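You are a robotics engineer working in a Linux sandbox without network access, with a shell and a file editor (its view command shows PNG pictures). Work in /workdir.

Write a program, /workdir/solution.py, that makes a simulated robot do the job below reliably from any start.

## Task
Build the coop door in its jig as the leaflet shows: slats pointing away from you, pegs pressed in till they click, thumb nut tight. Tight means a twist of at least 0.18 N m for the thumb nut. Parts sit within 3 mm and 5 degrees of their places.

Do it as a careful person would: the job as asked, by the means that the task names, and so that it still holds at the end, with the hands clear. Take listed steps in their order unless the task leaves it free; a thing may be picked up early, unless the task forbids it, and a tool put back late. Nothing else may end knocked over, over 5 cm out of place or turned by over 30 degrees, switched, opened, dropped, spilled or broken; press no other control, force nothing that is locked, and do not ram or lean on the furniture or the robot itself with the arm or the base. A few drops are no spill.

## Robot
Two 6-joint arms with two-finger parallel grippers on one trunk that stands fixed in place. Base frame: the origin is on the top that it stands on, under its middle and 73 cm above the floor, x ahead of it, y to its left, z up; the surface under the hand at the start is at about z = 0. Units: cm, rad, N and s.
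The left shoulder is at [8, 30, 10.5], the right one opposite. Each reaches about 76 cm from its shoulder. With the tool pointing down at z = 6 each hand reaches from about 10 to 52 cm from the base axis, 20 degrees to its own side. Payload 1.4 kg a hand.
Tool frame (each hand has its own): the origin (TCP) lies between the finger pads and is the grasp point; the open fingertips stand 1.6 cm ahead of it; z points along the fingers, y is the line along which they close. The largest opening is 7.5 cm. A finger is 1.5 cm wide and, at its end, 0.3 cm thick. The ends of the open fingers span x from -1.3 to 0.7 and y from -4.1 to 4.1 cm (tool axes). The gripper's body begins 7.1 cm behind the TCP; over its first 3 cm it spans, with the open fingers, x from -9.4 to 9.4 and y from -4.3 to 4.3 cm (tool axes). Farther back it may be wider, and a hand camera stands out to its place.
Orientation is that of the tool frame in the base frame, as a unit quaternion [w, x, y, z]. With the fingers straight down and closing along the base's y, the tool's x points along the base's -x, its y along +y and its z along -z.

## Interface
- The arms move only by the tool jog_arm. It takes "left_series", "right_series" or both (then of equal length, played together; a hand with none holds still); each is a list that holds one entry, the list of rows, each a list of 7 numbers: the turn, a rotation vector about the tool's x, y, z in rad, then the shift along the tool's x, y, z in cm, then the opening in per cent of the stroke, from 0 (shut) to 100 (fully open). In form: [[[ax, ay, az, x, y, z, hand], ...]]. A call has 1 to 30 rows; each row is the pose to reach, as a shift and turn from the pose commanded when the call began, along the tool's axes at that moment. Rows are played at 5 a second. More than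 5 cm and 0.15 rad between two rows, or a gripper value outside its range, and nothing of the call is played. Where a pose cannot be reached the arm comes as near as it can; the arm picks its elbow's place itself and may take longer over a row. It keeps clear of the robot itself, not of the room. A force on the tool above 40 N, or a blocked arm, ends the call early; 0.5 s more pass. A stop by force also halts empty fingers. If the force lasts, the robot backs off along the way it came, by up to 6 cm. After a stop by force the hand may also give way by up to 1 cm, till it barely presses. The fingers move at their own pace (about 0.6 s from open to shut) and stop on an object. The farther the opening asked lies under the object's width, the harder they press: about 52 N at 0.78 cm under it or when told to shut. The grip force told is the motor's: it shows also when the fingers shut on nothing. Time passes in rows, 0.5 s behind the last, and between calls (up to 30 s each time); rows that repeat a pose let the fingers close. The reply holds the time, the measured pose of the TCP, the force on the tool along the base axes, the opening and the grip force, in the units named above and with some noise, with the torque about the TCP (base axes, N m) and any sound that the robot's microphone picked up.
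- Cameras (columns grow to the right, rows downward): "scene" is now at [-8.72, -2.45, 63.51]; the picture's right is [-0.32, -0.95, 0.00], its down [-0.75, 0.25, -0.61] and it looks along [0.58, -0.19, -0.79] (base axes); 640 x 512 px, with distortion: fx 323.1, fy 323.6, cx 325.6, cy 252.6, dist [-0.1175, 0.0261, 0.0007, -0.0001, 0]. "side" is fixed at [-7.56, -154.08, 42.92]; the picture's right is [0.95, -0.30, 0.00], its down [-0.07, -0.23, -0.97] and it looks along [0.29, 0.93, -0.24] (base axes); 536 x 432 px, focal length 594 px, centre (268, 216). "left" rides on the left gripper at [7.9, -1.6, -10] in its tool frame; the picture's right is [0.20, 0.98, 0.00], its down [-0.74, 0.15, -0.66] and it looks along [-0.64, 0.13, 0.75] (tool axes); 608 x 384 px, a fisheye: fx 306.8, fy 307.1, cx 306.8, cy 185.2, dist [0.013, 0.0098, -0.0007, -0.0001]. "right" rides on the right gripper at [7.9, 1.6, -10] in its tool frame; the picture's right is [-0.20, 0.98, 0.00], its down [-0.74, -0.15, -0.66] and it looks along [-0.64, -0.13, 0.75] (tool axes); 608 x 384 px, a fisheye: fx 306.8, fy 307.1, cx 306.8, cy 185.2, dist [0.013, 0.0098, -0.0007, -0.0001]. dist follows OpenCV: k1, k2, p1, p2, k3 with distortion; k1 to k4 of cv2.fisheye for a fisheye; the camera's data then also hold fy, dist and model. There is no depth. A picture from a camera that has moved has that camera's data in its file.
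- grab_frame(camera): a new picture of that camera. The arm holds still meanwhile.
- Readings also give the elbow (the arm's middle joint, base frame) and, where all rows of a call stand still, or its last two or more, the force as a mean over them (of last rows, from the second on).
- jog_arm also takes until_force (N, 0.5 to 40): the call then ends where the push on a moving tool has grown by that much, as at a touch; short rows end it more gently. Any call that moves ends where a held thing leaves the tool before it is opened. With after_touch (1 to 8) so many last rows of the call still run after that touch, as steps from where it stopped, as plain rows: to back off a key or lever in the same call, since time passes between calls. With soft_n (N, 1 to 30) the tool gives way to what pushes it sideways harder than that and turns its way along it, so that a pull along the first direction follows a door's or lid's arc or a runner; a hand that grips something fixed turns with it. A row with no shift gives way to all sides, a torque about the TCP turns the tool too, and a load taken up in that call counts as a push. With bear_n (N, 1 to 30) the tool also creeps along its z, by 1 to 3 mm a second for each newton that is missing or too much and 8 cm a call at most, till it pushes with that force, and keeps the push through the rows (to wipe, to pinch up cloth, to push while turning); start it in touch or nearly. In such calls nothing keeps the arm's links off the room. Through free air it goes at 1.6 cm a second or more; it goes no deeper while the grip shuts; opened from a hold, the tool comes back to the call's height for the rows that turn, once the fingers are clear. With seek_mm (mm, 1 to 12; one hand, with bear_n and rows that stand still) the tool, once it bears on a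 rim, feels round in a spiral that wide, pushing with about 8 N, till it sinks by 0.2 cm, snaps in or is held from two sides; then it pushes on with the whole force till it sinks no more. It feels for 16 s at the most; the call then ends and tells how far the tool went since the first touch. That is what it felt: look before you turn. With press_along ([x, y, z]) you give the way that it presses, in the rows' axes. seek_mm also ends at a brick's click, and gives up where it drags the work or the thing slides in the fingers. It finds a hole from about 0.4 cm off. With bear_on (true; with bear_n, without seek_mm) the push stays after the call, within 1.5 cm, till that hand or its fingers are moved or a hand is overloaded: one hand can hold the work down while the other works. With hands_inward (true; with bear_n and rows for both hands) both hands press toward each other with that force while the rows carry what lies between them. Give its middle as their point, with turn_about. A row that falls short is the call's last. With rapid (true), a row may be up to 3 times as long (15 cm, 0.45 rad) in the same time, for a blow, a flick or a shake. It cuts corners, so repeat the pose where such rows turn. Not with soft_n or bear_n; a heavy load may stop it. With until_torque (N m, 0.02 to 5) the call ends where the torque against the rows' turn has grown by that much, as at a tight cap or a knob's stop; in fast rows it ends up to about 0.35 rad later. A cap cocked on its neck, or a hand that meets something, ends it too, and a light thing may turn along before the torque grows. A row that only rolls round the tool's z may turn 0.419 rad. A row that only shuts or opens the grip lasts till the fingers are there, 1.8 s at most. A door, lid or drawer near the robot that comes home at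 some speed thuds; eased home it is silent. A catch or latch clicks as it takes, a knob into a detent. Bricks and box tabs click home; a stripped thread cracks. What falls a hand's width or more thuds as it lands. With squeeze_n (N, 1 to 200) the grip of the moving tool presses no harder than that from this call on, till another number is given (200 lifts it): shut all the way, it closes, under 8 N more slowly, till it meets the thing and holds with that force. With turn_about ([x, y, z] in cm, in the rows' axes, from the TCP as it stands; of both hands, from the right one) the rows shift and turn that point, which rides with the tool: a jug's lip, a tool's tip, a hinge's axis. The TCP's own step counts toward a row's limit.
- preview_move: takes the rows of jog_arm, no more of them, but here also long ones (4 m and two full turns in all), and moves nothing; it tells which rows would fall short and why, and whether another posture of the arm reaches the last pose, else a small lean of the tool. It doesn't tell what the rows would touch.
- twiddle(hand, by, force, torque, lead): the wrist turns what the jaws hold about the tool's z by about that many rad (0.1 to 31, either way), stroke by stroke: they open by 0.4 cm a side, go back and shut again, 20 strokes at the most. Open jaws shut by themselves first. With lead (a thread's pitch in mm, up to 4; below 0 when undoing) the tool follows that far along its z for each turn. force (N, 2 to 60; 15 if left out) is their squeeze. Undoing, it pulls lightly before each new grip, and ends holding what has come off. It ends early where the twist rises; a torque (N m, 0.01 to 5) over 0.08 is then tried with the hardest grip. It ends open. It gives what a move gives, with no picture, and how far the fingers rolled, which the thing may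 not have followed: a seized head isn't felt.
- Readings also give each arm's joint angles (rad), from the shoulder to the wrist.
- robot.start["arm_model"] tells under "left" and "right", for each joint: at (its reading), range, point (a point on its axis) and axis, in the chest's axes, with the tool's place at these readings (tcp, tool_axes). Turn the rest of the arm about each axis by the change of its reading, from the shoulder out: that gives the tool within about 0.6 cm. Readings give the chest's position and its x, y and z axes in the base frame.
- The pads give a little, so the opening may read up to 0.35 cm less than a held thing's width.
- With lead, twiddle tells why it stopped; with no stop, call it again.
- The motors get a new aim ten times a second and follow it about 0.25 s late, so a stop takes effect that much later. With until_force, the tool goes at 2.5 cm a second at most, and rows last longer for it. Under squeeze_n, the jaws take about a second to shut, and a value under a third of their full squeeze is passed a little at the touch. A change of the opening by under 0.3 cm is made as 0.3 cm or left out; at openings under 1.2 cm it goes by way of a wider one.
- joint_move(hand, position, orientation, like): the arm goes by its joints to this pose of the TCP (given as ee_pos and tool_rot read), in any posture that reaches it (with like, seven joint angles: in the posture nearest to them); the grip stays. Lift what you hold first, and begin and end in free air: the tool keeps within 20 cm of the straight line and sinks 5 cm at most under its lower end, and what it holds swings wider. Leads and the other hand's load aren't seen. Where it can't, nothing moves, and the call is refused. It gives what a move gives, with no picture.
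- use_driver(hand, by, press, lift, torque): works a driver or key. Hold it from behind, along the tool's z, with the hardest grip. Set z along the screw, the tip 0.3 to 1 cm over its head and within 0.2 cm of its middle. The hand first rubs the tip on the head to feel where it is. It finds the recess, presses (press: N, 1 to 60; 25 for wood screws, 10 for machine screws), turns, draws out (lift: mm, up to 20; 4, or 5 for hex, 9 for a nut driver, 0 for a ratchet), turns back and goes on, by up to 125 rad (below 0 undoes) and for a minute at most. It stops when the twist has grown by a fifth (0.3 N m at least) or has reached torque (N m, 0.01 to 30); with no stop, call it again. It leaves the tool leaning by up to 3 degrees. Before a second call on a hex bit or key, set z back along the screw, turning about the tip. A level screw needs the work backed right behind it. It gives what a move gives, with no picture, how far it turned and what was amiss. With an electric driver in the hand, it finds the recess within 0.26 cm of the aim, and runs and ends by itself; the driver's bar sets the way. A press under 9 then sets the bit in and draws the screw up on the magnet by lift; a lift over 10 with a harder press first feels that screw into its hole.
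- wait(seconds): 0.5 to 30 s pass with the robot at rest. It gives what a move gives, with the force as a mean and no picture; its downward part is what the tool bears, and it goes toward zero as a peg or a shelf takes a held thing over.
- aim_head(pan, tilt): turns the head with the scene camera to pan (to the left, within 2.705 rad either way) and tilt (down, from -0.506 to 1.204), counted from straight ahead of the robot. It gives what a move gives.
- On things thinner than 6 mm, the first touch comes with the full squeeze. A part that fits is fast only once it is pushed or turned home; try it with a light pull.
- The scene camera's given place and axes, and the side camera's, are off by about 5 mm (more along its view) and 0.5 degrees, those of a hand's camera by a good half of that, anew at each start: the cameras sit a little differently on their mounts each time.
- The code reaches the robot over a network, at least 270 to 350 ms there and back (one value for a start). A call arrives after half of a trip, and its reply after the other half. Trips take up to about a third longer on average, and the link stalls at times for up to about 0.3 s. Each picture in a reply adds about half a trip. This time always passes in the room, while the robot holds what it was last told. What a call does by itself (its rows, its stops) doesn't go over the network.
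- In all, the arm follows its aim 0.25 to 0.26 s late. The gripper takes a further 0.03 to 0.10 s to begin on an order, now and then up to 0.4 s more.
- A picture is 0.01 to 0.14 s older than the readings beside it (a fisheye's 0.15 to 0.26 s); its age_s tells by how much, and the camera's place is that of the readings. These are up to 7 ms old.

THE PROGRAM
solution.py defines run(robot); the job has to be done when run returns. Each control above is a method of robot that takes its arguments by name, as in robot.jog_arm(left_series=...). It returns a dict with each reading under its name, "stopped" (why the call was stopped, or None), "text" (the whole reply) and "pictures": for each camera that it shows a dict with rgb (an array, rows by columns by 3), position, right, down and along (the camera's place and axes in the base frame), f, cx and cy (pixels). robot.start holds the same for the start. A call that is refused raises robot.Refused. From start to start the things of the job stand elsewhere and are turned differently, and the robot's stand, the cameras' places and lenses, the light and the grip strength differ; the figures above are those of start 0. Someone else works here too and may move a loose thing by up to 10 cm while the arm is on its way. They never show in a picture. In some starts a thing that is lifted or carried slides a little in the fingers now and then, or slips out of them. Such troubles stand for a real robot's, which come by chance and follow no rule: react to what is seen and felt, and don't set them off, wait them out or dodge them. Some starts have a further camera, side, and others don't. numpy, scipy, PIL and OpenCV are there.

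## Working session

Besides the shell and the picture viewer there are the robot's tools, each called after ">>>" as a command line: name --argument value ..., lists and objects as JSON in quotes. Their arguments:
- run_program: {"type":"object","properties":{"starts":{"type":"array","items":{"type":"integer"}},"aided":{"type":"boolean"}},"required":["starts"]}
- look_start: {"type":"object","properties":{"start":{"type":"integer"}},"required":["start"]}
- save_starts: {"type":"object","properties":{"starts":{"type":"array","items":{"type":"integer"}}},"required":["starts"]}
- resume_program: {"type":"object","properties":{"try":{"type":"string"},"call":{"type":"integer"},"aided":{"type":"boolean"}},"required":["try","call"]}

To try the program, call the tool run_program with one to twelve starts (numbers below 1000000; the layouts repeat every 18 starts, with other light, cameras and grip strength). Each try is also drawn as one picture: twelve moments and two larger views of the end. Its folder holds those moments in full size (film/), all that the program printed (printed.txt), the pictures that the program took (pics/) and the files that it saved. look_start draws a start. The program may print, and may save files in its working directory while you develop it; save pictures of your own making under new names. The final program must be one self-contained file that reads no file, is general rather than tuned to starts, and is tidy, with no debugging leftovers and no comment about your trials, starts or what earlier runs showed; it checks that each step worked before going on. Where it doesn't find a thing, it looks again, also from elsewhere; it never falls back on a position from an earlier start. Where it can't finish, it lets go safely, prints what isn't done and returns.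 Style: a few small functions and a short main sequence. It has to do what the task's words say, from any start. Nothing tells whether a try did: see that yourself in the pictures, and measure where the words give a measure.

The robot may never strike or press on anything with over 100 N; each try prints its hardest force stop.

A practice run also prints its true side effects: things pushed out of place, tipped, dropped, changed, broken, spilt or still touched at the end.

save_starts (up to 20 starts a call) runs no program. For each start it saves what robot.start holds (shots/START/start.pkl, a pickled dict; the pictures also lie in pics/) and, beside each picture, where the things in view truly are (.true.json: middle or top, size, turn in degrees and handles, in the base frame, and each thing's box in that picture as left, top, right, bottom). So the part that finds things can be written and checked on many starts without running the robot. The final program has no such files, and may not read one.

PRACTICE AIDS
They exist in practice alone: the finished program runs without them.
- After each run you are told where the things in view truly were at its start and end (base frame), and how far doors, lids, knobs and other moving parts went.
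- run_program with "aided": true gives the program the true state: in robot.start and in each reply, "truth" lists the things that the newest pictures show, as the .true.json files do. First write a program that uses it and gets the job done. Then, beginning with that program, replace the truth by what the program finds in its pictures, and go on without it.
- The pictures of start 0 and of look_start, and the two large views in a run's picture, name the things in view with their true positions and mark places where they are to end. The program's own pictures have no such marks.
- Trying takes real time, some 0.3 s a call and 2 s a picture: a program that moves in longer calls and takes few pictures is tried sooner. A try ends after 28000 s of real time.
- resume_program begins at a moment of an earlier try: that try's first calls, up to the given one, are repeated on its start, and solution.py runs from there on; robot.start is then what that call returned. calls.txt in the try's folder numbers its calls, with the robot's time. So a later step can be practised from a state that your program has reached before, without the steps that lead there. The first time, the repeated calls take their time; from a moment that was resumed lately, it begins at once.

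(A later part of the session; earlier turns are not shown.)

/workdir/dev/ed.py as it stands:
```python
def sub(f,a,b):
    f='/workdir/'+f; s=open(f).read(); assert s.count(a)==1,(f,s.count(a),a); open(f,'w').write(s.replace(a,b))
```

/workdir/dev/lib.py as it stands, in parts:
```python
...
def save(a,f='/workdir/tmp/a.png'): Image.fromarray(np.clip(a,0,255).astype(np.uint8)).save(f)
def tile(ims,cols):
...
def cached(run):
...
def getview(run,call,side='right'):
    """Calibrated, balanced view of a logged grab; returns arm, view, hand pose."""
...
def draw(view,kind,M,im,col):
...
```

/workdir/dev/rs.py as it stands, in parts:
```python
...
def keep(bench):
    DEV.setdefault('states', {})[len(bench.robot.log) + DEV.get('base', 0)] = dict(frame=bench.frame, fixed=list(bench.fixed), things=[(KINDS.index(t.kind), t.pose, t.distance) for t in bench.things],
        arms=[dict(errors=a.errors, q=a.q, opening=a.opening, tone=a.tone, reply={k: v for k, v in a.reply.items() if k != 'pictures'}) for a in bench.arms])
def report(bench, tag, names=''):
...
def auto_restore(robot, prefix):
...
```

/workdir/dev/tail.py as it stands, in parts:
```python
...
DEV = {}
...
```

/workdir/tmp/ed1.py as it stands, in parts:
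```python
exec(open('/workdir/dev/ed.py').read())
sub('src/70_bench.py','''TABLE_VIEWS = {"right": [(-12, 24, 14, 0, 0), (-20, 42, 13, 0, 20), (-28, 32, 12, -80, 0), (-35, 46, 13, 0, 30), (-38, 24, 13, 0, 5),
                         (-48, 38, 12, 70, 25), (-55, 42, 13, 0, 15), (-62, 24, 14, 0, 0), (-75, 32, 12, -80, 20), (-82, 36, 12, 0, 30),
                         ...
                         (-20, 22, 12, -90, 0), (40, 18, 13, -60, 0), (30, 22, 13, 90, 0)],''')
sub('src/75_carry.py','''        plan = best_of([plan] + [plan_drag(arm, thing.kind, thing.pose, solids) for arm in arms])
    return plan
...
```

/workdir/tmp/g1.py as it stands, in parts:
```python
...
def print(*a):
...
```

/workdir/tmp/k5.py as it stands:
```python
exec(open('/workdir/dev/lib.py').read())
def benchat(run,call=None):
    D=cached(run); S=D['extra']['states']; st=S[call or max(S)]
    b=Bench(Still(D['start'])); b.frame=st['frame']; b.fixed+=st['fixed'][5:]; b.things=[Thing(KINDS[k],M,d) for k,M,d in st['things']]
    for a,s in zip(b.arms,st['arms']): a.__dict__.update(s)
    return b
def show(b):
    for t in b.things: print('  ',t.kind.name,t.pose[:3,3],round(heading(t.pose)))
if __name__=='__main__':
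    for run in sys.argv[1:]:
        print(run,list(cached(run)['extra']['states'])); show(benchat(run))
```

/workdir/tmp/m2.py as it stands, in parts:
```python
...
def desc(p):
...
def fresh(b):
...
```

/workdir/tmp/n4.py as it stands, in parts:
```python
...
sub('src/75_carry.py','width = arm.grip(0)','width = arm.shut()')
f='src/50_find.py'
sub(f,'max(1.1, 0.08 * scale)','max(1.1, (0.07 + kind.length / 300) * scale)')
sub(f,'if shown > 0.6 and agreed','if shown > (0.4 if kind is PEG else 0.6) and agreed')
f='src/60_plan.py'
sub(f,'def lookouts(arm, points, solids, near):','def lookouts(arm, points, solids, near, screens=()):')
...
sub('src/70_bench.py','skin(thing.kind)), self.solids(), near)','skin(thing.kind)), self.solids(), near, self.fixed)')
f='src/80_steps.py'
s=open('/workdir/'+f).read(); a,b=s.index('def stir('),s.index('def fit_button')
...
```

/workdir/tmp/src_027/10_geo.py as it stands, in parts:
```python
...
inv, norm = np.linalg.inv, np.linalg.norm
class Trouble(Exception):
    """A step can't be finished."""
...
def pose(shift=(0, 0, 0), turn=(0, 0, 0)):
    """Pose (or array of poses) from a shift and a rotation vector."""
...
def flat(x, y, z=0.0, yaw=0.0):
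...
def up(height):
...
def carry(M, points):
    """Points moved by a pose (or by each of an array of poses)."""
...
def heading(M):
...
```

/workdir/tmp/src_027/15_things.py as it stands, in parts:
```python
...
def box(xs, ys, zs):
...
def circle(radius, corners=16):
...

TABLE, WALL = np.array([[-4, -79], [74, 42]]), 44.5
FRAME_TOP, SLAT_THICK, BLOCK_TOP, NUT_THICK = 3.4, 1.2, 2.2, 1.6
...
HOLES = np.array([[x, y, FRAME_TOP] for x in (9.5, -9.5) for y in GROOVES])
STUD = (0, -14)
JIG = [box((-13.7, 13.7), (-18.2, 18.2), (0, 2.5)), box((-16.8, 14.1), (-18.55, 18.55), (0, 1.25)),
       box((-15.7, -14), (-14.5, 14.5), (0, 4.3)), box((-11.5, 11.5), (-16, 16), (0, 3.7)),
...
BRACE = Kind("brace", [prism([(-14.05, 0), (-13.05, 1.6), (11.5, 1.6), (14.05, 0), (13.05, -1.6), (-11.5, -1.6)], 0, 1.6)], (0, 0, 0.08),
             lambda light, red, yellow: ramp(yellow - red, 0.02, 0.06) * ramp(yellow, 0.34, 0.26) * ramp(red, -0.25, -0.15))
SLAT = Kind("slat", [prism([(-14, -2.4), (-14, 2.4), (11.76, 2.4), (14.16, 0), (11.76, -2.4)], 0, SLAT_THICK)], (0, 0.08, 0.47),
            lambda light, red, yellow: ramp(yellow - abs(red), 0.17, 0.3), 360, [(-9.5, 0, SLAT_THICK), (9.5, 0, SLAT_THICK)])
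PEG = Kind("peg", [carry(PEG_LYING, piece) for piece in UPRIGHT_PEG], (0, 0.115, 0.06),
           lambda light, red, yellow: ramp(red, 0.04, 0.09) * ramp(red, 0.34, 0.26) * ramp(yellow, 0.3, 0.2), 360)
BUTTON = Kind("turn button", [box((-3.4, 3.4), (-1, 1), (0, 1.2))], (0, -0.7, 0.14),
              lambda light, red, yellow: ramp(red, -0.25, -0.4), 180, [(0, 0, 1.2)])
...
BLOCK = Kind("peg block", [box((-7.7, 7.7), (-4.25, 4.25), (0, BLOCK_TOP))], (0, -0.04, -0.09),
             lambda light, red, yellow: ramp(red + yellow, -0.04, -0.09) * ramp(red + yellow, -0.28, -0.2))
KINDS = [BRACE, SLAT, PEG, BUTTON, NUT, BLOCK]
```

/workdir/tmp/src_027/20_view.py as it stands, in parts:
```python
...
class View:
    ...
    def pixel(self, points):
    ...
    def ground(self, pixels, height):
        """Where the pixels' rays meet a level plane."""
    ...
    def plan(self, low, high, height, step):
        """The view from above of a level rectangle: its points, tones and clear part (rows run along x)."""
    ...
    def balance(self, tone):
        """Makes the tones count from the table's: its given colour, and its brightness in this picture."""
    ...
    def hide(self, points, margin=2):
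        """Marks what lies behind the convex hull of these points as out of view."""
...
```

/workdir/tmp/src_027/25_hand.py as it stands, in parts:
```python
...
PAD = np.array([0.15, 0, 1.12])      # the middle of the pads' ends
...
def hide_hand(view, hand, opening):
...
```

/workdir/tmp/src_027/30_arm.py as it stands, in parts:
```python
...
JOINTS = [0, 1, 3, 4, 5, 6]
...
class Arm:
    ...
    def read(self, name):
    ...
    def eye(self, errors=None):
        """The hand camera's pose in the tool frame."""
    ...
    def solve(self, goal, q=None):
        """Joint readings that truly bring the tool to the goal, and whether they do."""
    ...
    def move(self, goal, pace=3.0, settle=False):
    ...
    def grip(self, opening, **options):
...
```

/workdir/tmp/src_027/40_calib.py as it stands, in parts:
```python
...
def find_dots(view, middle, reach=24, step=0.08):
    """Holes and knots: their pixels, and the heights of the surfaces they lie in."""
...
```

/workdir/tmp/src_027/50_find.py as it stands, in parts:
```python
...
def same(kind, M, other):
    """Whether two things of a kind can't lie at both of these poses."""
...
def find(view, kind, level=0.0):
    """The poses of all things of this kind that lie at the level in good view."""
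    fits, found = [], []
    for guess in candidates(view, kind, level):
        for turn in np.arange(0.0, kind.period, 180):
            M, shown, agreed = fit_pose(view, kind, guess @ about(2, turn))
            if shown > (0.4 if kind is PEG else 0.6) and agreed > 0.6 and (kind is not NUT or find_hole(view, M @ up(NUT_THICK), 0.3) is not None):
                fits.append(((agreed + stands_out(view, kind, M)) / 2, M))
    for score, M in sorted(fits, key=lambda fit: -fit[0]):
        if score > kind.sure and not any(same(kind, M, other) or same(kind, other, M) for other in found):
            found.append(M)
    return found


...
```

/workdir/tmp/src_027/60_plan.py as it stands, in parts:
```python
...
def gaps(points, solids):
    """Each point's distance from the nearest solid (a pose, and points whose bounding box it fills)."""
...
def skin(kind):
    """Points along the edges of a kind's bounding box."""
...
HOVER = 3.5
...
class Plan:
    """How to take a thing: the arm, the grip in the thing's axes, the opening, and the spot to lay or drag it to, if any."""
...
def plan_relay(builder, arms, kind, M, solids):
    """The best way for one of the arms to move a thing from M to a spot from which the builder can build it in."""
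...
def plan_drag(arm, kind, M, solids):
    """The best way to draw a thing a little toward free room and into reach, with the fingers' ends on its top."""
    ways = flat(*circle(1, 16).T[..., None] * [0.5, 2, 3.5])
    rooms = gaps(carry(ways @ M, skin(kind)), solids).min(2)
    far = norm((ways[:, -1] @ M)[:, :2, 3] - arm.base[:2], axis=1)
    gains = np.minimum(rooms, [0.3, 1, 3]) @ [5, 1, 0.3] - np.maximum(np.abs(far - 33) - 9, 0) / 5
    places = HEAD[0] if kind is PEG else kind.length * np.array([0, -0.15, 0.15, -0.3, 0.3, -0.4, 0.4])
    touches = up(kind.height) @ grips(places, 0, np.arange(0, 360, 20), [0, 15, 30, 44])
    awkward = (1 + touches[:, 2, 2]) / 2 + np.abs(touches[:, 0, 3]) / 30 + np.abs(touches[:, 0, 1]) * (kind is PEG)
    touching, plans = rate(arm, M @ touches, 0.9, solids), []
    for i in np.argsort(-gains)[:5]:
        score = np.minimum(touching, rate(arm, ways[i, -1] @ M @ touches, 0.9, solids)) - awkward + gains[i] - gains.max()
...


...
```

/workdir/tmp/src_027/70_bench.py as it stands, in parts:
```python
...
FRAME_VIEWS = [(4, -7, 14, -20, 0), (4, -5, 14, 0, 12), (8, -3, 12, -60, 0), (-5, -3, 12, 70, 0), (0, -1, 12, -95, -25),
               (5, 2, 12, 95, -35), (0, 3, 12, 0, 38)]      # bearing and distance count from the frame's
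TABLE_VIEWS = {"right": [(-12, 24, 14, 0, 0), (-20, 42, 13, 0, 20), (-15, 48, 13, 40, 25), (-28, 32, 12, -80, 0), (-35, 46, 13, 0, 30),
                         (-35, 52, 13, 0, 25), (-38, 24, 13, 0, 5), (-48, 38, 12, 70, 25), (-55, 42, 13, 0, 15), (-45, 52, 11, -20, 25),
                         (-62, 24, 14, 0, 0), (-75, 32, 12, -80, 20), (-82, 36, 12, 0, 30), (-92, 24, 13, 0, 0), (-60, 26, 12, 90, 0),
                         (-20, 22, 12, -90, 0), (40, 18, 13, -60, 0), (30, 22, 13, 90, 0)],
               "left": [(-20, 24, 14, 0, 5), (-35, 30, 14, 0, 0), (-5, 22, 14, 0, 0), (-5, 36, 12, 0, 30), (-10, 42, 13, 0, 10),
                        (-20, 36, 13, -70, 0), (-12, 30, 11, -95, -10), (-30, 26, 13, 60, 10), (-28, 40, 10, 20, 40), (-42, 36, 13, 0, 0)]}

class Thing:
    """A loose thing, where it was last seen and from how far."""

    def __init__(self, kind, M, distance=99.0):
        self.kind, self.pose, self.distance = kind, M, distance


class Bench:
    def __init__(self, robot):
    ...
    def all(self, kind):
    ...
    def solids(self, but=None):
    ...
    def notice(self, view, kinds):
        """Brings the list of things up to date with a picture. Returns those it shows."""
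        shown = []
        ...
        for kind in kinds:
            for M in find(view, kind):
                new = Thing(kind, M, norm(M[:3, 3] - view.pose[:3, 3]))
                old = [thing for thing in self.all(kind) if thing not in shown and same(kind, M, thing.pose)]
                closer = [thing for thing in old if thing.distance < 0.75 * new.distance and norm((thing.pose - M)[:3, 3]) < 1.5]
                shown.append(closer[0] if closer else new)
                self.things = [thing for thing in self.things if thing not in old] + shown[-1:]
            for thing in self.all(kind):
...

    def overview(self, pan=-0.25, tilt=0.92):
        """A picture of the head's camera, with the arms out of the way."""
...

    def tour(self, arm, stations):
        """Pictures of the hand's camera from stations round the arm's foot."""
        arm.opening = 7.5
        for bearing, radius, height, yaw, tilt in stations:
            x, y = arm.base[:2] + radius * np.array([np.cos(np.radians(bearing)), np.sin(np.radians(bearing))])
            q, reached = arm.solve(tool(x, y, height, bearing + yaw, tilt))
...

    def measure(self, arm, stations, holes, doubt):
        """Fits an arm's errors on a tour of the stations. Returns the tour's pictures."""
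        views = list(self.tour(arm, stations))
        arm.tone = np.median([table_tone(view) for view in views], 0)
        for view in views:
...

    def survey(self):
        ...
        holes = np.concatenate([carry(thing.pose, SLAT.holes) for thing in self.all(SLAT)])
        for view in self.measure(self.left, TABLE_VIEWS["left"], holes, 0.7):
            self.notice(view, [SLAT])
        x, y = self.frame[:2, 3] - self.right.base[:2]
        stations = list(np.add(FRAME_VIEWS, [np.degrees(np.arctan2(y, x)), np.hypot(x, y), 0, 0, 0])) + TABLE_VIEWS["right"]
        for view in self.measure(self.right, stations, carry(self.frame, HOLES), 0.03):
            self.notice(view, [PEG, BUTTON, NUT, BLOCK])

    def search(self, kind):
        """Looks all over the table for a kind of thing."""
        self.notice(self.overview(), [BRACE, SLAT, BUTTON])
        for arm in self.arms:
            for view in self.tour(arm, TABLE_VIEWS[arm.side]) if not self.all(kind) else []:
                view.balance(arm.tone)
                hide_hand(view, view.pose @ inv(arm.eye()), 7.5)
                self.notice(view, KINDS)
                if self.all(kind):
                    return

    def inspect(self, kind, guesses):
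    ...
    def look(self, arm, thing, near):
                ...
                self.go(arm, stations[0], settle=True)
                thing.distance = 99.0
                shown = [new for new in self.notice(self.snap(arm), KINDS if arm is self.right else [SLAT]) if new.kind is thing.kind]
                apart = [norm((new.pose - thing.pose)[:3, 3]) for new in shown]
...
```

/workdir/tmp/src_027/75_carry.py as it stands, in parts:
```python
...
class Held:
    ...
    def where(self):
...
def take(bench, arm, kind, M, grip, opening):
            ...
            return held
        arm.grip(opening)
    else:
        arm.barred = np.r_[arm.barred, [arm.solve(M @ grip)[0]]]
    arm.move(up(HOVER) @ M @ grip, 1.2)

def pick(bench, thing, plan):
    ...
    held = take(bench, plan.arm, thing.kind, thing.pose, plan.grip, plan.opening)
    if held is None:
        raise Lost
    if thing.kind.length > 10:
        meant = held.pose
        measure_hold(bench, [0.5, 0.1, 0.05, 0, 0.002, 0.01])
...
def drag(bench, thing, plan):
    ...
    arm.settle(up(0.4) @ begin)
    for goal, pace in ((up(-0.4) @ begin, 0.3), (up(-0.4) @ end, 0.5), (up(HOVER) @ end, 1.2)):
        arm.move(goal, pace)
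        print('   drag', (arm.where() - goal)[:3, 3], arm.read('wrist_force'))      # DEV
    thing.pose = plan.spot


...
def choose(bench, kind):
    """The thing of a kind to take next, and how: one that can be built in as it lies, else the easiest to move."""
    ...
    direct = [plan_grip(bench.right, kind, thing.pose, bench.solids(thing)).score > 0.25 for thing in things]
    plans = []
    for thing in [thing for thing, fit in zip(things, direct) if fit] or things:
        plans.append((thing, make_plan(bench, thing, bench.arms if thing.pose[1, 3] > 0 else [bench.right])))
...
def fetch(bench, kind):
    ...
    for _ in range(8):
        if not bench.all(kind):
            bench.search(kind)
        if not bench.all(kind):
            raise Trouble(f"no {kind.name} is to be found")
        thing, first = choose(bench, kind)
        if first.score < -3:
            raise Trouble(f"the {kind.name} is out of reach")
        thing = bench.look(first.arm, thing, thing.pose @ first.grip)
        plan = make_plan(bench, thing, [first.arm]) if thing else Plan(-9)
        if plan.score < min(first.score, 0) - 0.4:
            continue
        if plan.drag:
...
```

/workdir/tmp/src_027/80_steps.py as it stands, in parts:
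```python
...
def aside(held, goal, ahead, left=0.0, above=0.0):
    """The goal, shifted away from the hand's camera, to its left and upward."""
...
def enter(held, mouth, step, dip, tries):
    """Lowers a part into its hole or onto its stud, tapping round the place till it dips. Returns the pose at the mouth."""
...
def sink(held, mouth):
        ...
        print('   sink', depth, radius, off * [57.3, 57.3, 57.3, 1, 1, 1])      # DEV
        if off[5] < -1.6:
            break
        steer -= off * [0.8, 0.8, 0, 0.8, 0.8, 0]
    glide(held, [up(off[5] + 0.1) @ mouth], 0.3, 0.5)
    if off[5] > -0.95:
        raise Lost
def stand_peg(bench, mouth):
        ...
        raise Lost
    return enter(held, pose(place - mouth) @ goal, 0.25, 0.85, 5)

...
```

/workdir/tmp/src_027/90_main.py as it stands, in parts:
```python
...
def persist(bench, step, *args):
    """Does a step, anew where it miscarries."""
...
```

```bash
cd /workdir && export OMP_NUM_THREADS=1 && grep -rn "find(view" tmp/*.py dev/*.py | wc -l; cat > tmp/ed2.py <<'E'
exec(open('/workdir/dev/ed.py').read())
sub('src/15_things.py','box((-16.8, 14.1), (-18.55, 18.55), (0, 1.25))','box((-16.8, 14.9), (-18.55, 18.55), (0, 1.25))')
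sub('src/50_find.py','''    """The poses of all things of this kind that lie at the level in good view."""''','''    """All things of this kind that lie at the level in good view."""''')
sub('src/50_find.py','''        if score > kind.sure and not any(same(kind, M, other) or same(kind, other, M) for other in found):
            found.append(M)
''','''        if score > kind.sure and not any(same(kind, M, other.pose) or same(kind, other.pose, M) for other in found):
            found.append(Thing(kind, M, norm(M[:3, 3] - view.pose[:3, 3]) / score ** 3))
''')
sub('src/70_bench.py','''class Thing:
    """A loose thing, where it was last seen and from how far."""

    def __init__(self, kind, M, distance=99.0):
        self.kind, self.pose, self.distance = kind, M, distance


''','')
sub('src/15_things.py','''TABLE, WALL =''','''class Thing:
    """A loose thing and where it was last seen. The doubt is the greater the farther and poorer that view was."""

    def __init__(self, kind, M, doubt=np.inf):
        self.kind, self.pose, self.doubt = kind, M, doubt


TABLE, WALL =''')
sub('src/70_bench.py','''            for M in find(view, kind):
                new = Thing(kind, M, norm(M[:3, 3] - view.pose[:3, 3]))
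                old = [thing for thing in self.all(kind) if thing not in shown and same(kind, M, thing.pose)]
                closer = [thing for thing in old if thing.distance < 0.75 * new.distance and norm((thing.pose - M)[:3, 3]) < 1.5]
                shown.append(closer[0] if closer else new)
''','''            for new in find(view, kind):
                old = [thing for thing in self.all(kind) if thing not in shown and same(kind, new.pose, thing.pose)]
                surer = [thing for thing in old if thing.doubt < 0.7 * new.doubt and norm((thing.pose - new.pose)[:3, 3]) < 1.5]
                shown.append(surer[0] if surer else new)
''')
sub('src/70_bench.py','''                thing.distance = 99.0
''','''                thing.doubt = np.inf
''')
sub('src/70_bench.py','''        self.notice(self.overview(), [BRACE, SLAT, BUTTON])
        for arm in self.arms:
            for view in self.tour(arm, TABLE_VIEWS[arm.side]) if not self.all(kind) else []:
                view.balance(arm.tone)
                hide_hand(view, view.pose @ inv(arm.eye()), 7.5)
                self.notice(view, KINDS)
                if self.all(kind):
                    return
''','''        self.things = [thing for thing in self.things if thing.kind is not kind]
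        self.notice(self.overview(), [BRACE, SLAT])
        for arm in self.arms:
            for view in self.tour(arm, TABLE_VIEWS[arm.side]) if not self.all(kind) else []:
                view.balance(arm.tone)
                hide_hand(view, view.pose @ inv(arm.eye()), 7.5)
                self.notice(view, KINDS)
''')
sub('src/75_carry.py','''    plans = []
    for thing in [''','''    plans = [(None, Plan(-9))]
    for thing in [''')
sub('src/75_carry.py','''        if not bench.all(kind):
            bench.search(kind)
        if not bench.all(kind):
            raise Trouble(f"no {kind.name} is to be found")
        thing, first = choose(bench, kind)
        if first.score < -3:
            raise Trouble(f"the {kind.name} is out of reach")
''','''        thing, first = choose(bench, kind)
        if first.score < -3:
            bench.search(kind)
            thing, first = choose(bench, kind)
        if first.score < -4.5:
            raise Trouble(f"no {kind.name} is to be found within reach")
''')
sub('src/75_carry.py','''    for goal, pace in ((up(-0.4) @ begin, 0.3), (up(-0.4) @ end, 0.5), (up(HOVER) @ end, 1.2)):
        arm.move(goal, pace)
        print('   drag', (arm.where() - goal)[:3, 3], arm.read('wrist_force'))      # DEV
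    thing.pose = plan.spot
''','''    for depth in (0.4, 0.65, 0.9, 1.15):
        arm.move(up(-depth) @ begin, 0.3)
        print('   drag', depth, (arm.where() - begin)[:3, 3], arm.read('wrist_force'))      # DEV
        if (arm.where() - begin)[2, 3] + depth > 0.45:
            break
    arm.move(up(-depth) @ end, 0.5)
    print('   dragged', (arm.where() - end)[:3, 3], arm.read('wrist_force'))      # DEV
    arm.move(up(HOVER) @ end, 1.2)
    thing.pose = pose((plan.spot - thing.pose)[:3, 3] / 2) @ thing.pose
''')
sub('src/75_carry.py','''    if held is None:
        raise Lost
    if thing.kind.length''','''    if held is None:
        plan.arm.barred = np.r_[plan.arm.barred, [plan.arm.solve(thing.pose @ plan.grip)[0]]]
        raise Lost
    if thing.kind.length''')
sub('src/75_carry.py','''        arm.grip(opening)
    else:
        arm.barred = np.r_[arm.barred, [arm.solve(M @ grip)[0]]]
''','''        arm.grip(opening)
''')
sub('src/60_plan.py','''    ways = flat(*circle(1, 16).T[..., None] * [0.5, 2, 3.5])
    rooms = gaps(carry(ways @ M, skin(kind)), solids).min(2)
    far = norm((ways[:, -1] @ M)[:, :2, 3] - arm.base[:2], axis=1)
    gains = np.minimum(rooms, [0.3, 1, 3]) @ [5, 1, 0.3] - np.maximum(np.abs(far - 33) - 9, 0) / 5
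''','''    ways = flat(*circle(1, 16).T[..., None] * [0.5, 1.5, 3])
    rooms = gaps(carry(ways @ M, skin(kind)), solids).min(2)
    far = norm((ways[:, -1] @ M)[:, :2, 3] - arm.base[:2], axis=1)
    gains = np.minimum(rooms, [0.3, 1, 2.5]) @ [5, 1, 0.4] - np.maximum(far - 42, 0) / 5
''')
sub('src/80_steps.py','''        if off[5] < -1.6:
            break
''','''        if not -1.6 < off[5] < -0.88:
            break
''')
sub('src/80_steps.py','''    if off[5] > -0.95:''','''    if off[5] > -0.88:''')
sub('src/80_steps.py','''    return enter(held, pose(place - mouth) @ goal, 0.25, 0.85, 5)''','''    return enter(held, aside(held, pose(place - mouth) @ goal, 0.11), 0.22, 0.85, 2)''')
sub('dev/rs.py','t.distance','t.doubt')
E
python3 tmp/ed2.py; cat > tmp/q13.py <<'E'
exec(open('/workdir/tmp/m2.py').read().rsplit("if __name__",1)[0])
for run,call,cs in (('027_start21',639,(641,648)),('027_start32',136,(491,)),('022_start25',None,(582,580)),('022_start34',None,(75,52,47)),('022_start20',None,(416,431,394,433,439)),('022_start24',None,(601,))):
    b=benchat(run,call); fresh(b); b.things=[t for t in b.things if t.kind is BLOCK]
    for c in cs:
        arm,view,hand=getview(run,c)
        for M,corners in b.fixed: view.hide(carry(M,corners))
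        for t in find(view,PEG):
            M=t.pose; s=b.solids()
            if gaps(M[None,:3,3],s)[0]<3:
                d=plan_drag(b.right,PEG,M,s)
                print(run,c,M[:2,3],round(heading(M)),'| relay',desc(plan_relay(b.right,[b.right],PEG,M,s)),'| drag',desc(d),'| then',desc(plan_relay(b.right,[b.right],PEG,d.spot,s)))
E
python3 tmp/q13.py
```

```text
6
027_start21 641 [ 19.31 -27.97] 84 | relay -6.29 g180 l20 t28 x-1.3 open 3.1 -> [ 25.1 -41. ] | drag -1.56 g-0 l0 t0 x-1.3 open 0.9 -> [ 16.3 -28. ] | then 0.65 g-160 l0 t20 x-1.3 open 3.2 -> [ 25.1 -41. ]
027_start21 648 [ 18.78 -27.85] 79 | relay -1.99 g-0 l0 t30 x-1.3 open 2.2 -> [ 25.1 -41. ] | drag -1.44 g-0 l0 t0 x-1.3 open 0.9 -> [ 16.7 -25.7] | then 0.70 g-0 l0 t0 x0.7 open 2.1 -> [ 15.3 -10.1]
027_start32 491 [ 28.05 -64.98] -92 | relay -2.34 g-90 l0 t0 x0.0 open 4.5 -> [ 22.9 -66.3] | drag -2.06 g-0 l0 t0 x-1.3 open 0.9 -> [ 25.3 -63.8] | then 0.93 g-0 l0 t0 x-1.3 open 2.9 -> [ 22.9 -66.3]
022_start25 582 [ 29.11 -37.57] 1 | relay -0.37 g-90 l0 t0 x0.0 open 5.2 -> [ 31.4 -41.8] | drag -1.59 g-0 l0 t0 x-1.3 open 0.9 -> [ 29.1 -40.6] | then 0.93 g-0 l0 t0 x-1.3 open 2.9 -> [ 27.6 -42.5]
022_start25 580 [ 29.09 -37.6 ] 1 | relay -0.33 g-90 l0 t0 x0.0 open 5.2 -> [ 31.4 -41.8] | drag -1.57 g-0 l0 t0 x-1.3 open 0.9 -> [ 29.1 -40.6] | then 0.93 g-0 l0 t0 x-1.3 open 2.9 -> [ 27.6 -42.5]
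022_start34 75 [ 27.03 -38.29] 165 | relay -3.17 g140 l20 t28 x-1.3 open 3.2 -> [ 18.6 -48. ] | drag -1.42 g180 l0 t15 x-1.3 open 0.9 -> [ 27.  -41.3] | then 0.94 g180 l0 t0 x-1.3 open 2.9 -> [ 27.7 -42.5]
022_start34 52 [ 27.03 -38.28] 166 | relay -3.17 g140 l20 t28 x-1.3 open 3.2 -> [ 18.6 -48. ] | drag -1.43 g180 l0 t15 x-1.3 open 0.9 -> [ 27.  -41.3] | then 0.94 g180 l0 t0 x-1.3 open 2.9 -> [ 27.7 -42.5]
022_start34 47 [ 27.02 -38.27] 165 | relay -3.17 g140 l20 t28 x-1.3 open 3.2 -> [ 18.6 -48. ] | drag -1.42 g180 l0 t15 x-1.3 open 0.9 -> [ 27.  -41.3] | then 0.94 g180 l0 t0 x-1.3 open 2.9 -> [ 27.7 -42.5]
022_start20 416 [ 19.58 -25.94] -134 | relay -0.05 g-160 l0 t15 x0.7 open 2.6 -> [ 24.  -42.6] | drag -1.89 g-140 l0 t15 x-1.3 open 0.9 -> [ 16.6 -25.9] | then 0.50 g-140 l0 t0 x-1.3 open 3.7 -> [ 15.3 -10.1]
022_start20 416 [ 20.14 -35.52] -106 | relay -0.11 g-40 l0 t0 x0.7 open 4.7 -> [ 24.  -42.6] | drag -1.55 g180 l0 t15 x-1.3 open 0.9 -> [ 17.4 -34.4] | then 0.90 g-0 l0 t0 x-1.3 open 2.9 -> [ 24.  -42.6]
022_start20 431 [ 19.56 -25.89] -134 | relay -0.03 g-160 l0 t15 x0.7 open 2.6 -> [ 24.  -42.6] | drag -1.88 g-140 l0 t15 x-1.3 open 0.9 -> [ 16.6 -25.9] | then 0.50 g-140 l0 t0 x-1.3 open 3.7 -> [ 15.3 -10.1]
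022_start20 394 [ 19.54 -25.88] -134 | relay -0.00 g-160 l0 t15 x0.7 open 2.6 -> [ 24.  -42.6] | drag -1.88 g-140 l0 t15 x-1.3 open 0.9 -> [ 16.8 -24.7] | then 0.51 g-140 l0 t0 x-1.3 open 3.7 -> [ 15.3 -10.1]
022_start20 394 [ 20.13 -35.44] -106 | relay -0.18 g-40 l0 t0 x0.7 open 4.7 -> [ 24.  -42.6] | drag -1.54 g180 l0 t15 x-1.3 open 0.9 -> [ 17.4 -34.3] | then 0.90 g-0 l0 t0 x-1.3 open 2.9 -> [ 24.  -42.6]
022_start20 433 [ 20.16 -35.44] -106 | relay -0.20 g-40 l0 t0 x0.7 open 4.7 -> [ 24.  -42.6] | drag -1.55 g180 l0 t15 x-1.3 open 0.9 -> [ 17.4 -34.3] | then 0.90 g-0 l0 t0 x-1.3 open 2.9 -> [ 24.  -42.6]
022_start20 433 [ 19.58 -25.86] -134 | relay -0.05 g-160 l0 t15 x0.7 open 2.6 -> [ 24.  -42.6] | drag -1.88 g-140 l0 t15 x-1.3 open 0.9 -> [ 16.6 -25.9] | then 0.50 g-140 l0 t0 x-1.3 open 3.7 -> [ 15.3 -10.1]
022_start20 439 [ 19.92 -35.41] -103 | relay 0.18 g-0 l0 t0 x0.7 open 1.4 -> [ 24.  -42.6] | drag -1.47 g180 l0 t15 x-1.3 open 0.9 -> [ 17.2 -34.3] | then 0.87 g-0 l0 t20 x-1.3 open 2.9 -> [ 22.9 -44.2]
022_start20 439 [ 19.62 -25.87] -135 | relay -0.08 g-160 l0 t15 x0.7 open 1.9 -> [ 24.  -42.6] | drag -1.89 g-140 l0 t15 x-1.3 open 0.9 -> [ 16.6 -25.9] | then 0.50 g-140 l0 t0 x-1.3 open 3.7 -> [ 15.3 -10.1]
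022_start24 601 [ 42.66 -38.23] 173 | relay -2.79 g90 l0 t0 x0.0 open 4.5 -> [ 45.  -48.2] | drag -1.54 g180 l0 t0 x-1.3 open 0.9 -> [ 42.7 -41.2] | then 0.91 g180 l0 t0 x-1.3 open 2.9 -> [ 40.8 -42.7]
```

```bash
cd /workdir && export OMP_NUM_THREADS=1 && cat > tmp/ed3.py <<'E'
exec(open('/workdir/dev/ed.py').read())
sub('src/70_bench.py','''    def tour(self, arm, stations):
        """Pictures of the hand's camera from stations round the arm's foot."""
        arm.opening = 7.5
        for bearing, radius, height, yaw, tilt in stations:
''','''    def tour(self, arm):
        """Pictures of the hand's camera from stations round the arm's foot; the right one's begin with the frame."""
        x, y = self.frame[:2, 3] - arm.base[:2]
        first = list(np.add(FRAME_VIEWS, [np.degrees(np.arctan2(y, x)), np.hypot(x, y), 0, 0, 0])) if arm is self.right else []
        arm.opening = 7.5
        for bearing, radius, height, yaw, tilt in first + TABLE_VIEWS[arm.side]:
''')
sub('src/70_bench.py','''    def measure(self, arm, stations, holes, doubt):
        """Fits an arm's errors on a tour of the stations. Returns the tour's pictures."""
        views = list(self.tour(arm, stations))
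''','''    def measure(self, arm, holes, doubt):
        """Fits an arm's errors on a tour. Returns the tour's pictures."""
        views = list(self.tour(arm))
''')
sub('src/70_bench.py','''self.measure(self.left, TABLE_VIEWS["left"], holes, 0.7)''','''self.measure(self.left, holes, 0.7)''')
sub('src/70_bench.py','''        x, y = self.frame[:2, 3] - self.right.base[:2]
        stations = list(np.add(FRAME_VIEWS, [np.degrees(np.arctan2(y, x)), np.hypot(x, y), 0, 0, 0])) + TABLE_VIEWS["right"]
        for view in self.measure(self.right, stations, carry(self.frame, HOLES), 0.03):
''','''        for view in self.measure(self.right, carry(self.frame, HOLES), 0.03):
''')
sub('src/70_bench.py','''self.tour(arm, TABLE_VIEWS[arm.side]) if''','''self.tour(arm) if''')
E
python3 tmp/ed3.py; cat > dev/e13.py <<'E'


def run(robot):
    bench = auto_restore(robot, '027_')
    persist(bench, fit_peg, HOLES[7])
    report(bench, 'peg 8', 'peg')
E
dev/build.sh dev/rs.py dev/e13.py
```

```text
1611 solution.py
```

>>> resume_program --try "027_start21" --call 639 --aided true

```text
start 21: the program ran to its end; ended at 2422 s after 69 calls; force stops 0; side effects: none; picture: runs/028_start21/film.png
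truly, at the start (base frame, cm): pointed brace middle [29.2, -42.4, 0.8], turned 4.0 degrees; pointed slat middle [34.1, 5.3, 0.6], turned -90.0 degrees; pointed slat middle [37.7, 14.2, 0.6], turned -88.0 degrees; pointed slat middle [24.3, 22.2, 0.6], turned -88.0 degrees; pointed slat middle [45.1, 33.8, 0.6], turned -77.0 degrees; turn button middle [39.3, -51.5, 0.6], turned 121.0 degrees; wooden peg middle [41.0, -63.7, 0.7], turned 147.0 degrees; wooden peg middle [8.2, -44.9, 0.7], turned -120.0 degrees; wooden peg middle [9.5, -55.1, 0.7], turned 94.0 degrees; wooden peg middle [56.1, -47.1, 0.7], turned -162.0 degrees; wooden peg middle [19.5, -29.4, 0.7], turned 83.0 degrees; wooden peg middle [18.6, -35.1, 0.7], turned -116.0 degrees; wooden peg middle [48.0, -64.2, 0.7], turned -129.0 degrees; wooden peg middle [26.3, -71.6, 0.7], turned 161.0 degrees; thumb nut middle [46.5, -58.8, 0.8], turned 107.0 degrees; peg block middle [28.0, -57.5, 1.1], turned -90.0 degrees
truly, at the end (base frame, cm): pointed brace middle [37.0, -19.0, 2.5], turned -58.0 degrees; pointed slat middle [37.0, -28.3, 4.0], turned -90.0 degrees; pointed slat middle [37.0, -22.2, 4.0], turned -90.0 degrees; pointed slat middle [37.0, -16.0, 4.0], turned -90.0 degrees; pointed slat middle [37.0, -9.7, 4.0], turned -90.0 degrees; turn button middle [39.3, -51.5, 0.6], turned 121.0 degrees; wooden peg middle [46.4, -9.7, 4.0], turned 97.0 degrees; wooden peg middle [46.4, -15.9, 4.0], turned 75.0 degrees; wooden peg middle [27.4, -22.1, 4.0], turned 125.0 degrees; wooden peg middle [46.4, -22.1, 4.0], turned 55.0 degrees; wooden peg middle [27.4, -9.7, 4.0], turned -86.0 degrees; wooden peg middle [46.4, -28.3, 4.0], turned 158.0 degrees; wooden peg middle [27.4, -28.3, 4.0], turned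 -117.0 degrees; wooden peg middle [27.4, -15.9, 4.0], turned 114.0 degrees; thumb nut middle [46.5, -58.8, 0.8], turned 107.0 degrees; door frame middle [36.9, -19.0, 4.3], turned -90.0 degrees
calls 69 cpu 29
```

>>> resume_program --try "027_start32" --call 529 --aided true

```text
start 32: the program ran to its end; ended at 2218 s after 126 calls; force stops 0; side effects: none; picture: runs/029_start32/film.png
truly, at the start (base frame, cm): pointed brace middle [41.0, -42.8, 0.8], turned 0.0 degrees; pointed slat middle [37.7, 5.3, 0.6], turned -94.0 degrees; pointed slat middle [34.9, 13.7, 0.6], turned -89.0 degrees; pointed slat middle [27.4, 22.7, 0.6], turned -80.0 degrees; pointed slat middle [38.0, 34.0, 0.6], turned -90.0 degrees; turn button middle [22.5, -44.5, 0.6], turned -166.0 degrees; wooden peg middle [53.3, -66.7, 0.7], turned -30.0 degrees; wooden peg middle [47.5, -71.4, 0.7], turned 63.0 degrees; wooden peg middle [43.7, -48.1, 0.7], turned 98.0 degrees; wooden peg middle [27.4, -63.8, 0.7], turned -92.0 degrees; wooden peg middle [39.2, -59.0, 0.6], turned -95.0 degrees; wooden peg middle [15.8, -52.4, 0.7], turned 130.0 degrees; wooden peg middle [55.0, -50.9, 0.7], turned -30.0 degrees; wooden peg middle [29.5, -49.0, 0.7], turned -39.0 degrees; thumb nut middle [51.5, -58.3, 0.8], turned 149.0 degrees; peg block middle [32.6, -61.9, 1.1], turned -95.0 degrees
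truly, at the end (base frame, cm): pointed brace middle [37.0, -19.0, 2.5], turned -58.0 degrees; pointed slat middle [37.0, -28.3, 4.0], turned -90.0 degrees; pointed slat middle [37.1, -22.1, 4.0], turned -90.0 degrees; pointed slat middle [37.1, -15.9, 4.0], turned -90.0 degrees; pointed slat middle [37.1, -9.7, 4.0], turned -90.0 degrees; turn button middle [22.5, -44.5, 0.6], turned -166.0 degrees; wooden peg middle [46.5, -15.9, 4.0], turned -91.0 degrees; wooden peg middle [27.5, -15.9, 4.0], turned 86.0 degrees; wooden peg middle [46.5, -9.7, 4.0], turned -76.0 degrees; wooden peg middle [27.5, -9.7, 4.0], turned 35.0 degrees; wooden peg middle [27.5, -22.1, 4.0], turned 158.0 degrees; wooden peg middle [27.5, -28.3, 4.0], turned -75.0 degrees; wooden peg middle [46.5, -22.1, 4.0], turned -91.0 degrees; wooden peg middle [46.5, -28.3, 4.0], turned -102.0 degrees; thumb nut middle [51.5, -58.3, 0.8], turned 149.0 degrees; door frame middle [37.0, -19.0, 4.3], turned -90.0 degrees
calls 126 cpu 35
```

```bash
cd /workdir; grep -v "glide\|sink\|press" runs/028_start21/out.txt | cut -c1-200; grep -v "glide\|sink\|press" runs/029_start32/out.txt | cut -c1-200
```

```text
[0] restored (np.float64(0.010000000000001563), '027_start21', 639)
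[5]    drag 0.4 [-0.16  0.   -0.38] [-0.7, 0.5, 1.7]
[6]    drag 0.65 [-0.12 -0.02 -0.48] [0.1, 0.4, 2.3]
[7]    drag 0.9 [-0.18 -0.04 -0.61] [0.4, 2.1, 15.3]
[8]    drag 1.15 [-0.25 -0.1  -0.73] [0.9, 3.2, 19.8]
[9]    dragged [ 2.13 -0.09 -0.74] [3.2, 4.0, 12.8]
[22]    drag 0.4 [-0.15 -0.15 -0.24] [0.8, 0.6, 1.3]
[23]    drag 0.65 [-0.11 -0.16 -0.51] [-0.8, 1.8, 2.8]
[24]    drag 0.9 [-0.09 -0.16 -0.62] [-1.3, 0.6, 10.2]
[25]    drag 1.15 [-0.2  -0.2  -0.74] [-0.4, 0.6, 19.1]
[26]    dragged [ 1.41 -1.02 -0.61] [1.8, -0.2, 10.9]
[34]    take peg [ 17.73 -27.71   0.  ] 83 off [-0.07  0.06 -0.04] width 1.42
[46]    take peg [ 25.   -40.88   0.  ] 28 off [-0.11  0.05  0.06] width 1.42
[50]    hold peg shown 0.41 agreed 0.72 [-0.   -0.    0.   -0.   -0.    0.01]
[50]    hole [-0.06 -0.02 -0.  ]
[69] peg 8 [('n peg', [46.4, -9.7, 4.0], 97.0, 0), ('n peg', [46.4, -15.9, 4.0], 75.0, 0), ('n peg', [27.4, -22.1, 4.0], 125.0, 0), ('n peg', [46.4, -22.1, 4.0], 55.0, 0), ('n peg', [27.4, -9.7, 4.0],
[0] restored (np.float64(0.028284271247461298), '027_start32', 529)
[72]    drag 0.4 [-0.03 -0.05  0.2 ] [3.0, -3.8, 12.2]
[73]    dragged [-0.09  0.18 -0.56] [5.3, -5.0, 0.0]
[80]    LOST ['    held = pick(bench, thing, plan)', '  File "solution.py", line 1157, in pick']
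[85]    LOST ['    held = pick(bench, thing, plan)', '  File "solution.py", line 1157, in pick']
[91]    take peg [ 26.75 -65.11   0.  ] -79 off [ 0.13 -0.14 -0.03] width 1.43
[102]    take peg [ 24.47 -61.97   0.  ] -90 off [0.07 0.04 0.12] width 1.42
[106]    hold peg shown 0.40 agreed 0.71 [ 0.   -0.    0.   -0.    0.   -0.04]
[106]    hole [-0.03  0.06 -0.  ]
[126] peg 8 [('n peg', [46.5, -15.9, 4.0], -91.0, 0), ('n peg', [27.5, -15.9, 4.0], 86.0, 0), ('n peg', [46.5, -9.7, 4.0], -76.0, 0), ('n peg', [27.5, -9.7, 4.0], 35.0, 1), ('n peg', [27.5, -22.1, 4.0
```

```bash
cd /workdir && export OMP_NUM_THREADS=1 && cat > tmp/q14.py <<'E'
exec(open('/workdir/tmp/m2.py').read().rsplit("if __name__",1)[0])
b=benchat('027_start32',529); arm=b.right; D=cached('029_start32'); D['extra']['states']={0:cached('027_start32')['extra']['states'][529]}
ims=[]
for i in range(66,92):
    e=D['log'][i-1]; r=e['reply']
    T=[(t['centre'],t['yaw']) for t in r['truth'] if ('n peg' in t['name'] or 'block' in t['name']) and t['centre'][2]<1.3]
    if e['name']=='jog_arm':
        arm.reply=r; arm.q=np.array(arm.read('joint angles'))[JOINTS]; W=arm.where()
        print(i,'pad',carry(W,[PAD])[0],'yaw %.0f tilt %.0f'%(np.degrees(np.arctan2(-W[0,1],W[1,1])),np.degrees(np.arccos(-W[2,2]))),r['right_gripper_width'],r['right_wrist_force'],T)
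    else:
        a,view,hand=getview('029_start32',i)
        for M,corners in b.fixed: view.hide(carry(M,corners))
        F=find(view,PEG)+find(view,BLOCK); print(i,'look',view.pose[:3,3],[(t.pose[:2,3],round(heading(t.pose)),round(t.doubt)) for t in F]); im=view.rgb.copy()
        for t in F: draw(view,t.kind,t.pose,im,(255,0,0))
        draw(view,BLOCK,flat(33.3,-63.3,0,85),im,(0,255,0)); ims.append(im)
save(tile(ims,2))
E
python3 tmp/q14.py
```

```text
66 pad [ 31.46 -66.19   5.06] yaw -20 tilt 0 7.5 [-4.7, 4.6, -1.2] [([27.4, -63.8, 0.7], -92.0), ([32.6, -61.9, 1.1], -95.0)]
67 pad [ 31.44 -66.16   5.01] yaw -20 tilt 0 7.5 [3.4, -4.2, 0.7] [([27.4, -63.8, 0.7], -92.0), ([32.6, -61.9, 1.1], -95.0)]
68 look [ 24.37 -61.81  16.12] [(array([ 28.13, -64.92]), -91, 20), (array([ 33.37, -63.21]), 85, 69)]
69 pad [ 28.15 -63.37   5.7 ] yaw -12 tilt 1 0.85 [6.3, -6.1, 1.3] [([27.4, -63.8, 0.7], -92.0), ([32.6, -61.9, 1.1], -95.0)]
70 pad [ 28.15 -63.52   2.59] yaw -11 tilt 0 0.85 [2.7, -4.2, 1.3] [([27.4, -63.8, 0.7], -92.0), ([32.6, -61.9, 1.1], -95.0)]
71 pad [ 28.23 -63.69   2.67] yaw -11 tilt 0 0.85 [-3.3, 5.3, -1.2] [([27.4, -63.8, 0.7], -92.0), ([32.6, -61.9, 1.1], -95.0)]
72 pad [ 28.13 -63.69   2.42] yaw -11 tilt 0 0.85 [3.0, -3.8, 12.2] [([27.4, -63.8, 0.7], -92.0), ([32.6, -61.9, 1.1], -95.0)]
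73 pad [ 25.07 -63.45   1.67] yaw -12 tilt 0 0.85 [5.3, -5.0, 0.0] [([26.1, -64.0, 0.6], -172.0), ([31.6, -61.8, 1.1], -95.0)]
74 pad [ 25.17 -63.77   5.39] yaw -12 tilt 0 0.85 [1.9, -1.0, -2.0] [([26.1, -64.0, 0.6], -172.0), ([31.6, -61.8, 1.1], -95.0)]
75 pad [ 26.02 -68.46   5.08] yaw -100 tilt 0 7.47 [-0.2, 0.9, -0.3] [([26.1, -64.0, 0.6], -172.0), ([31.6, -61.8, 1.1], -95.0)]
76 pad [ 26.01 -68.46   5.09] yaw -100 tilt 0 7.47 [-0.1, 0.5, -0.5] [([26.1, -64.0, 0.6], -172.0), ([31.6, -61.8, 1.1], -95.0)]
77 look [ 29.08 -60.69  16.18] [(array([ 26.76, -65.11]), -79, 19)]
78 pad [ 26.6  -63.62   4.23] yaw -79 tilt 41 2.84 [-0.5, -1.0, 2.8] [([26.1, -64.0, 0.6], -172.0), ([31.6, -61.8, 1.1], -95.0)]
79 pad [ 27.82 -65.79   2.49] yaw -79 tilt 48 2.85 [1.6, -1.3, 9.3] [([26.1, -64.0, 0.6], -172.0), ([32.5, -63.3, 1.1], -94.0)]
80 pad [ 25.8  -62.89   3.33] yaw -78 tilt 39 2.84 [0.7, -0.3, -3.0] [([26.1, -64.0, 0.6], -172.0), ([32.4, -63.3, 1.1], -94.0)]
81 pad [ 26.77 -67.54   3.81] yaw -79 tilt 4 7.5 [2.8, -7.1, 1.0] [([26.1, -64.0, 0.6], -172.0), ([32.4, -63.3, 1.1], -94.0)]
82 look [ 27.37 -59.83  15.32] [(array([ 26.8 , -65.08]), -79, 18)]
83 pad [ 26.22 -63.     3.57] yaw -79 tilt 27 2.95 [3.1, -4.5, 0.2] [([26.1, -64.0, 0.6], -172.0), ([32.4, -63.3, 1.1], -94.0)]
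84 pad [ 26.08 -62.9    0.49] yaw -79 tilt 28 2.93 [-3.1, 5.2, 6.2] [([26.1, -64.0, 0.6], -172.0), ([32.4, -63.3, 1.1], -94.0)]
85 pad [ 26.76 -63.87   3.83] yaw -79 tilt 30 2.95 [0.4, -0.7, -3.2] [([26.1, -64.0, 0.6], -172.0), ([32.4, -63.3, 1.1], -94.0)]
86 pad [ 27.32 -68.53   4.81] yaw -80 tilt 0 7.5 [-0.4, -0.1, -1.4] [([26.1, -64.0, 0.6], -172.0), ([32.4, -63.3, 1.1], -94.0)]
87 look [ 27.64 -60.22  15.94] [(array([ 26.75, -65.11]), -79, 19)]
88 pad [ 26.31 -63.71   3.85] yaw -79 tilt 1 2.2 [3.8, -6.6, 0.6] [([26.1, -64.0, 0.6], -172.0), ([32.4, -63.3, 1.1], -94.0)]
89 pad [ 26.61 -63.97   0.46] yaw -79 tilt 0 2.2 [-2.3, 5.0, -0.6] [([26.1, -64.0, 0.6], -172.0), ([32.5, -63.3, 1.1], -94.0)]
90 pad [ 26.65 -64.     0.5 ] yaw -79 tilt 0 1.52 [-0.6, 1.0, 0.2] [([26.1, -64.0, 0.7], -172.0), ([32.5, -63.3, 1.1], -94.0)]
91 pad [ 26.64 -64.     0.5 ] yaw -79 tilt 0 1.43 [-1.1, -0.3, -0.2] [([26.1, -64.0, 0.7], -172.0), ([32.5, -63.3, 1.1], -94.0)]
```

View /workdir/tmp/a.png

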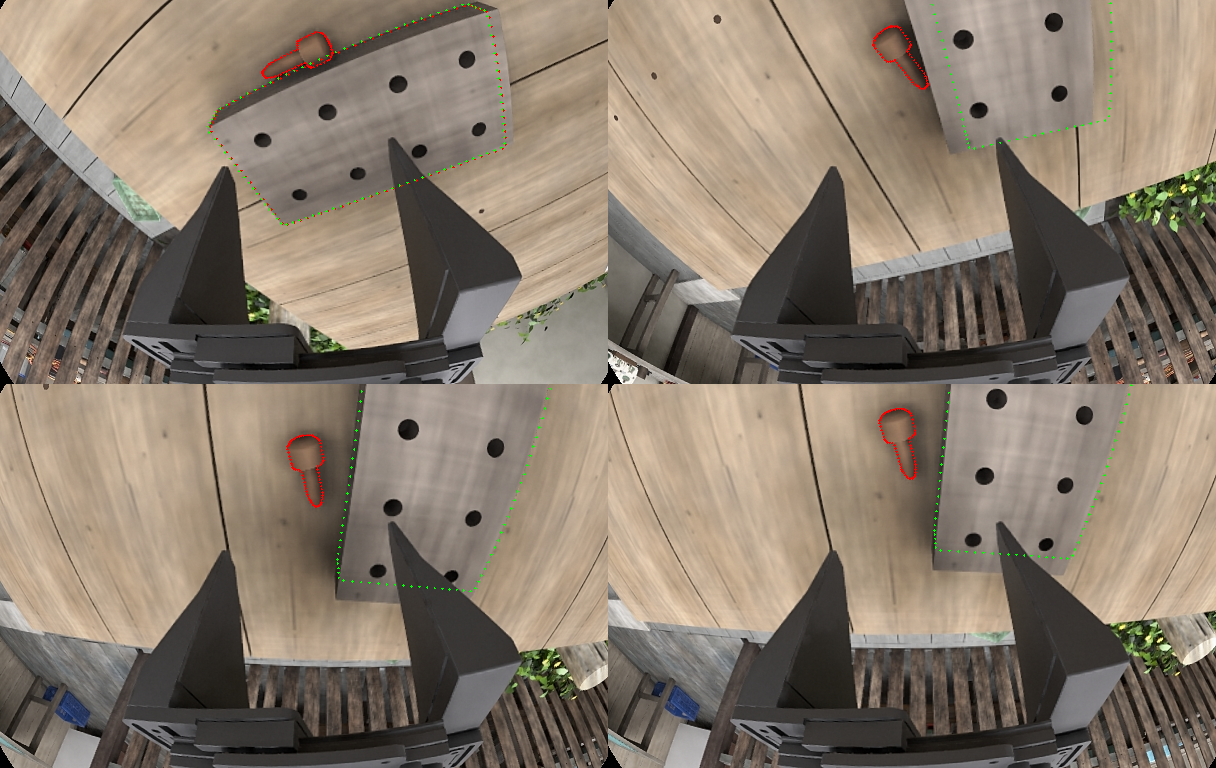

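```bash
cd /workdir && export OMP_NUM_THREADS=1 && cat > tmp/q15.py <<'E'
exec(open('/workdir/dev/lib.py').read())
D=cached('029_start32'); D['extra']['states']={0:cached('027_start32')['extra']['states'][529]}
ims=[]
for run,c,M in (('029_start32',68,flat(33.3,-63.3,0,85)),('027_start32',64,flat(33.3,-63.3,0,85)),('027_start32',66,flat(33.3,-63.3,0,85))):
    a,view,hand=getview(run,c)
    x,y=np.meshgrid(np.arange(-10,10,.025),np.arange(-6,6,.025)); P=carry(M,np.dstack([x,y,0*x+2.2])); uv=np.float32(view.pixel(P))
    im=cv2.remap(view.rgb,uv[...,0],uv[...,1],cv2.INTER_CUBIC)
    for k in range(-10,10): im[::6,(k+10)*40]=(255,0,0) if k else (0,0,255)
    for k in range(-6,6): im[(k+6)*40,::6]=(255,0,0) if k else (0,0,255)
    ims.append(im); d=find_dots(view,M[:3,3]+[0,0,2.2]); d=d[d[:,2]==2.2]; print(carry(inv(M),view.ground(d[:,:2],2.2))[:,:2].round(2).tolist())
save(tile(ims[:2],2))
E
python3 tmp/q15.py
```

```text
[[-5.38, 2.2], [-1.56, 2.2], [2.26, 2.18], [6.08, 2.16], [6.06, -2.27]]
[[-5.4, 2.24], [-1.58, 2.24], [-5.43, -2.18], [-1.62, -2.21], [2.2, -2.22]]
[[-5.4, 2.2], [-1.59, 2.17], [-5.41, -2.23], [-1.59, -2.25]]
```

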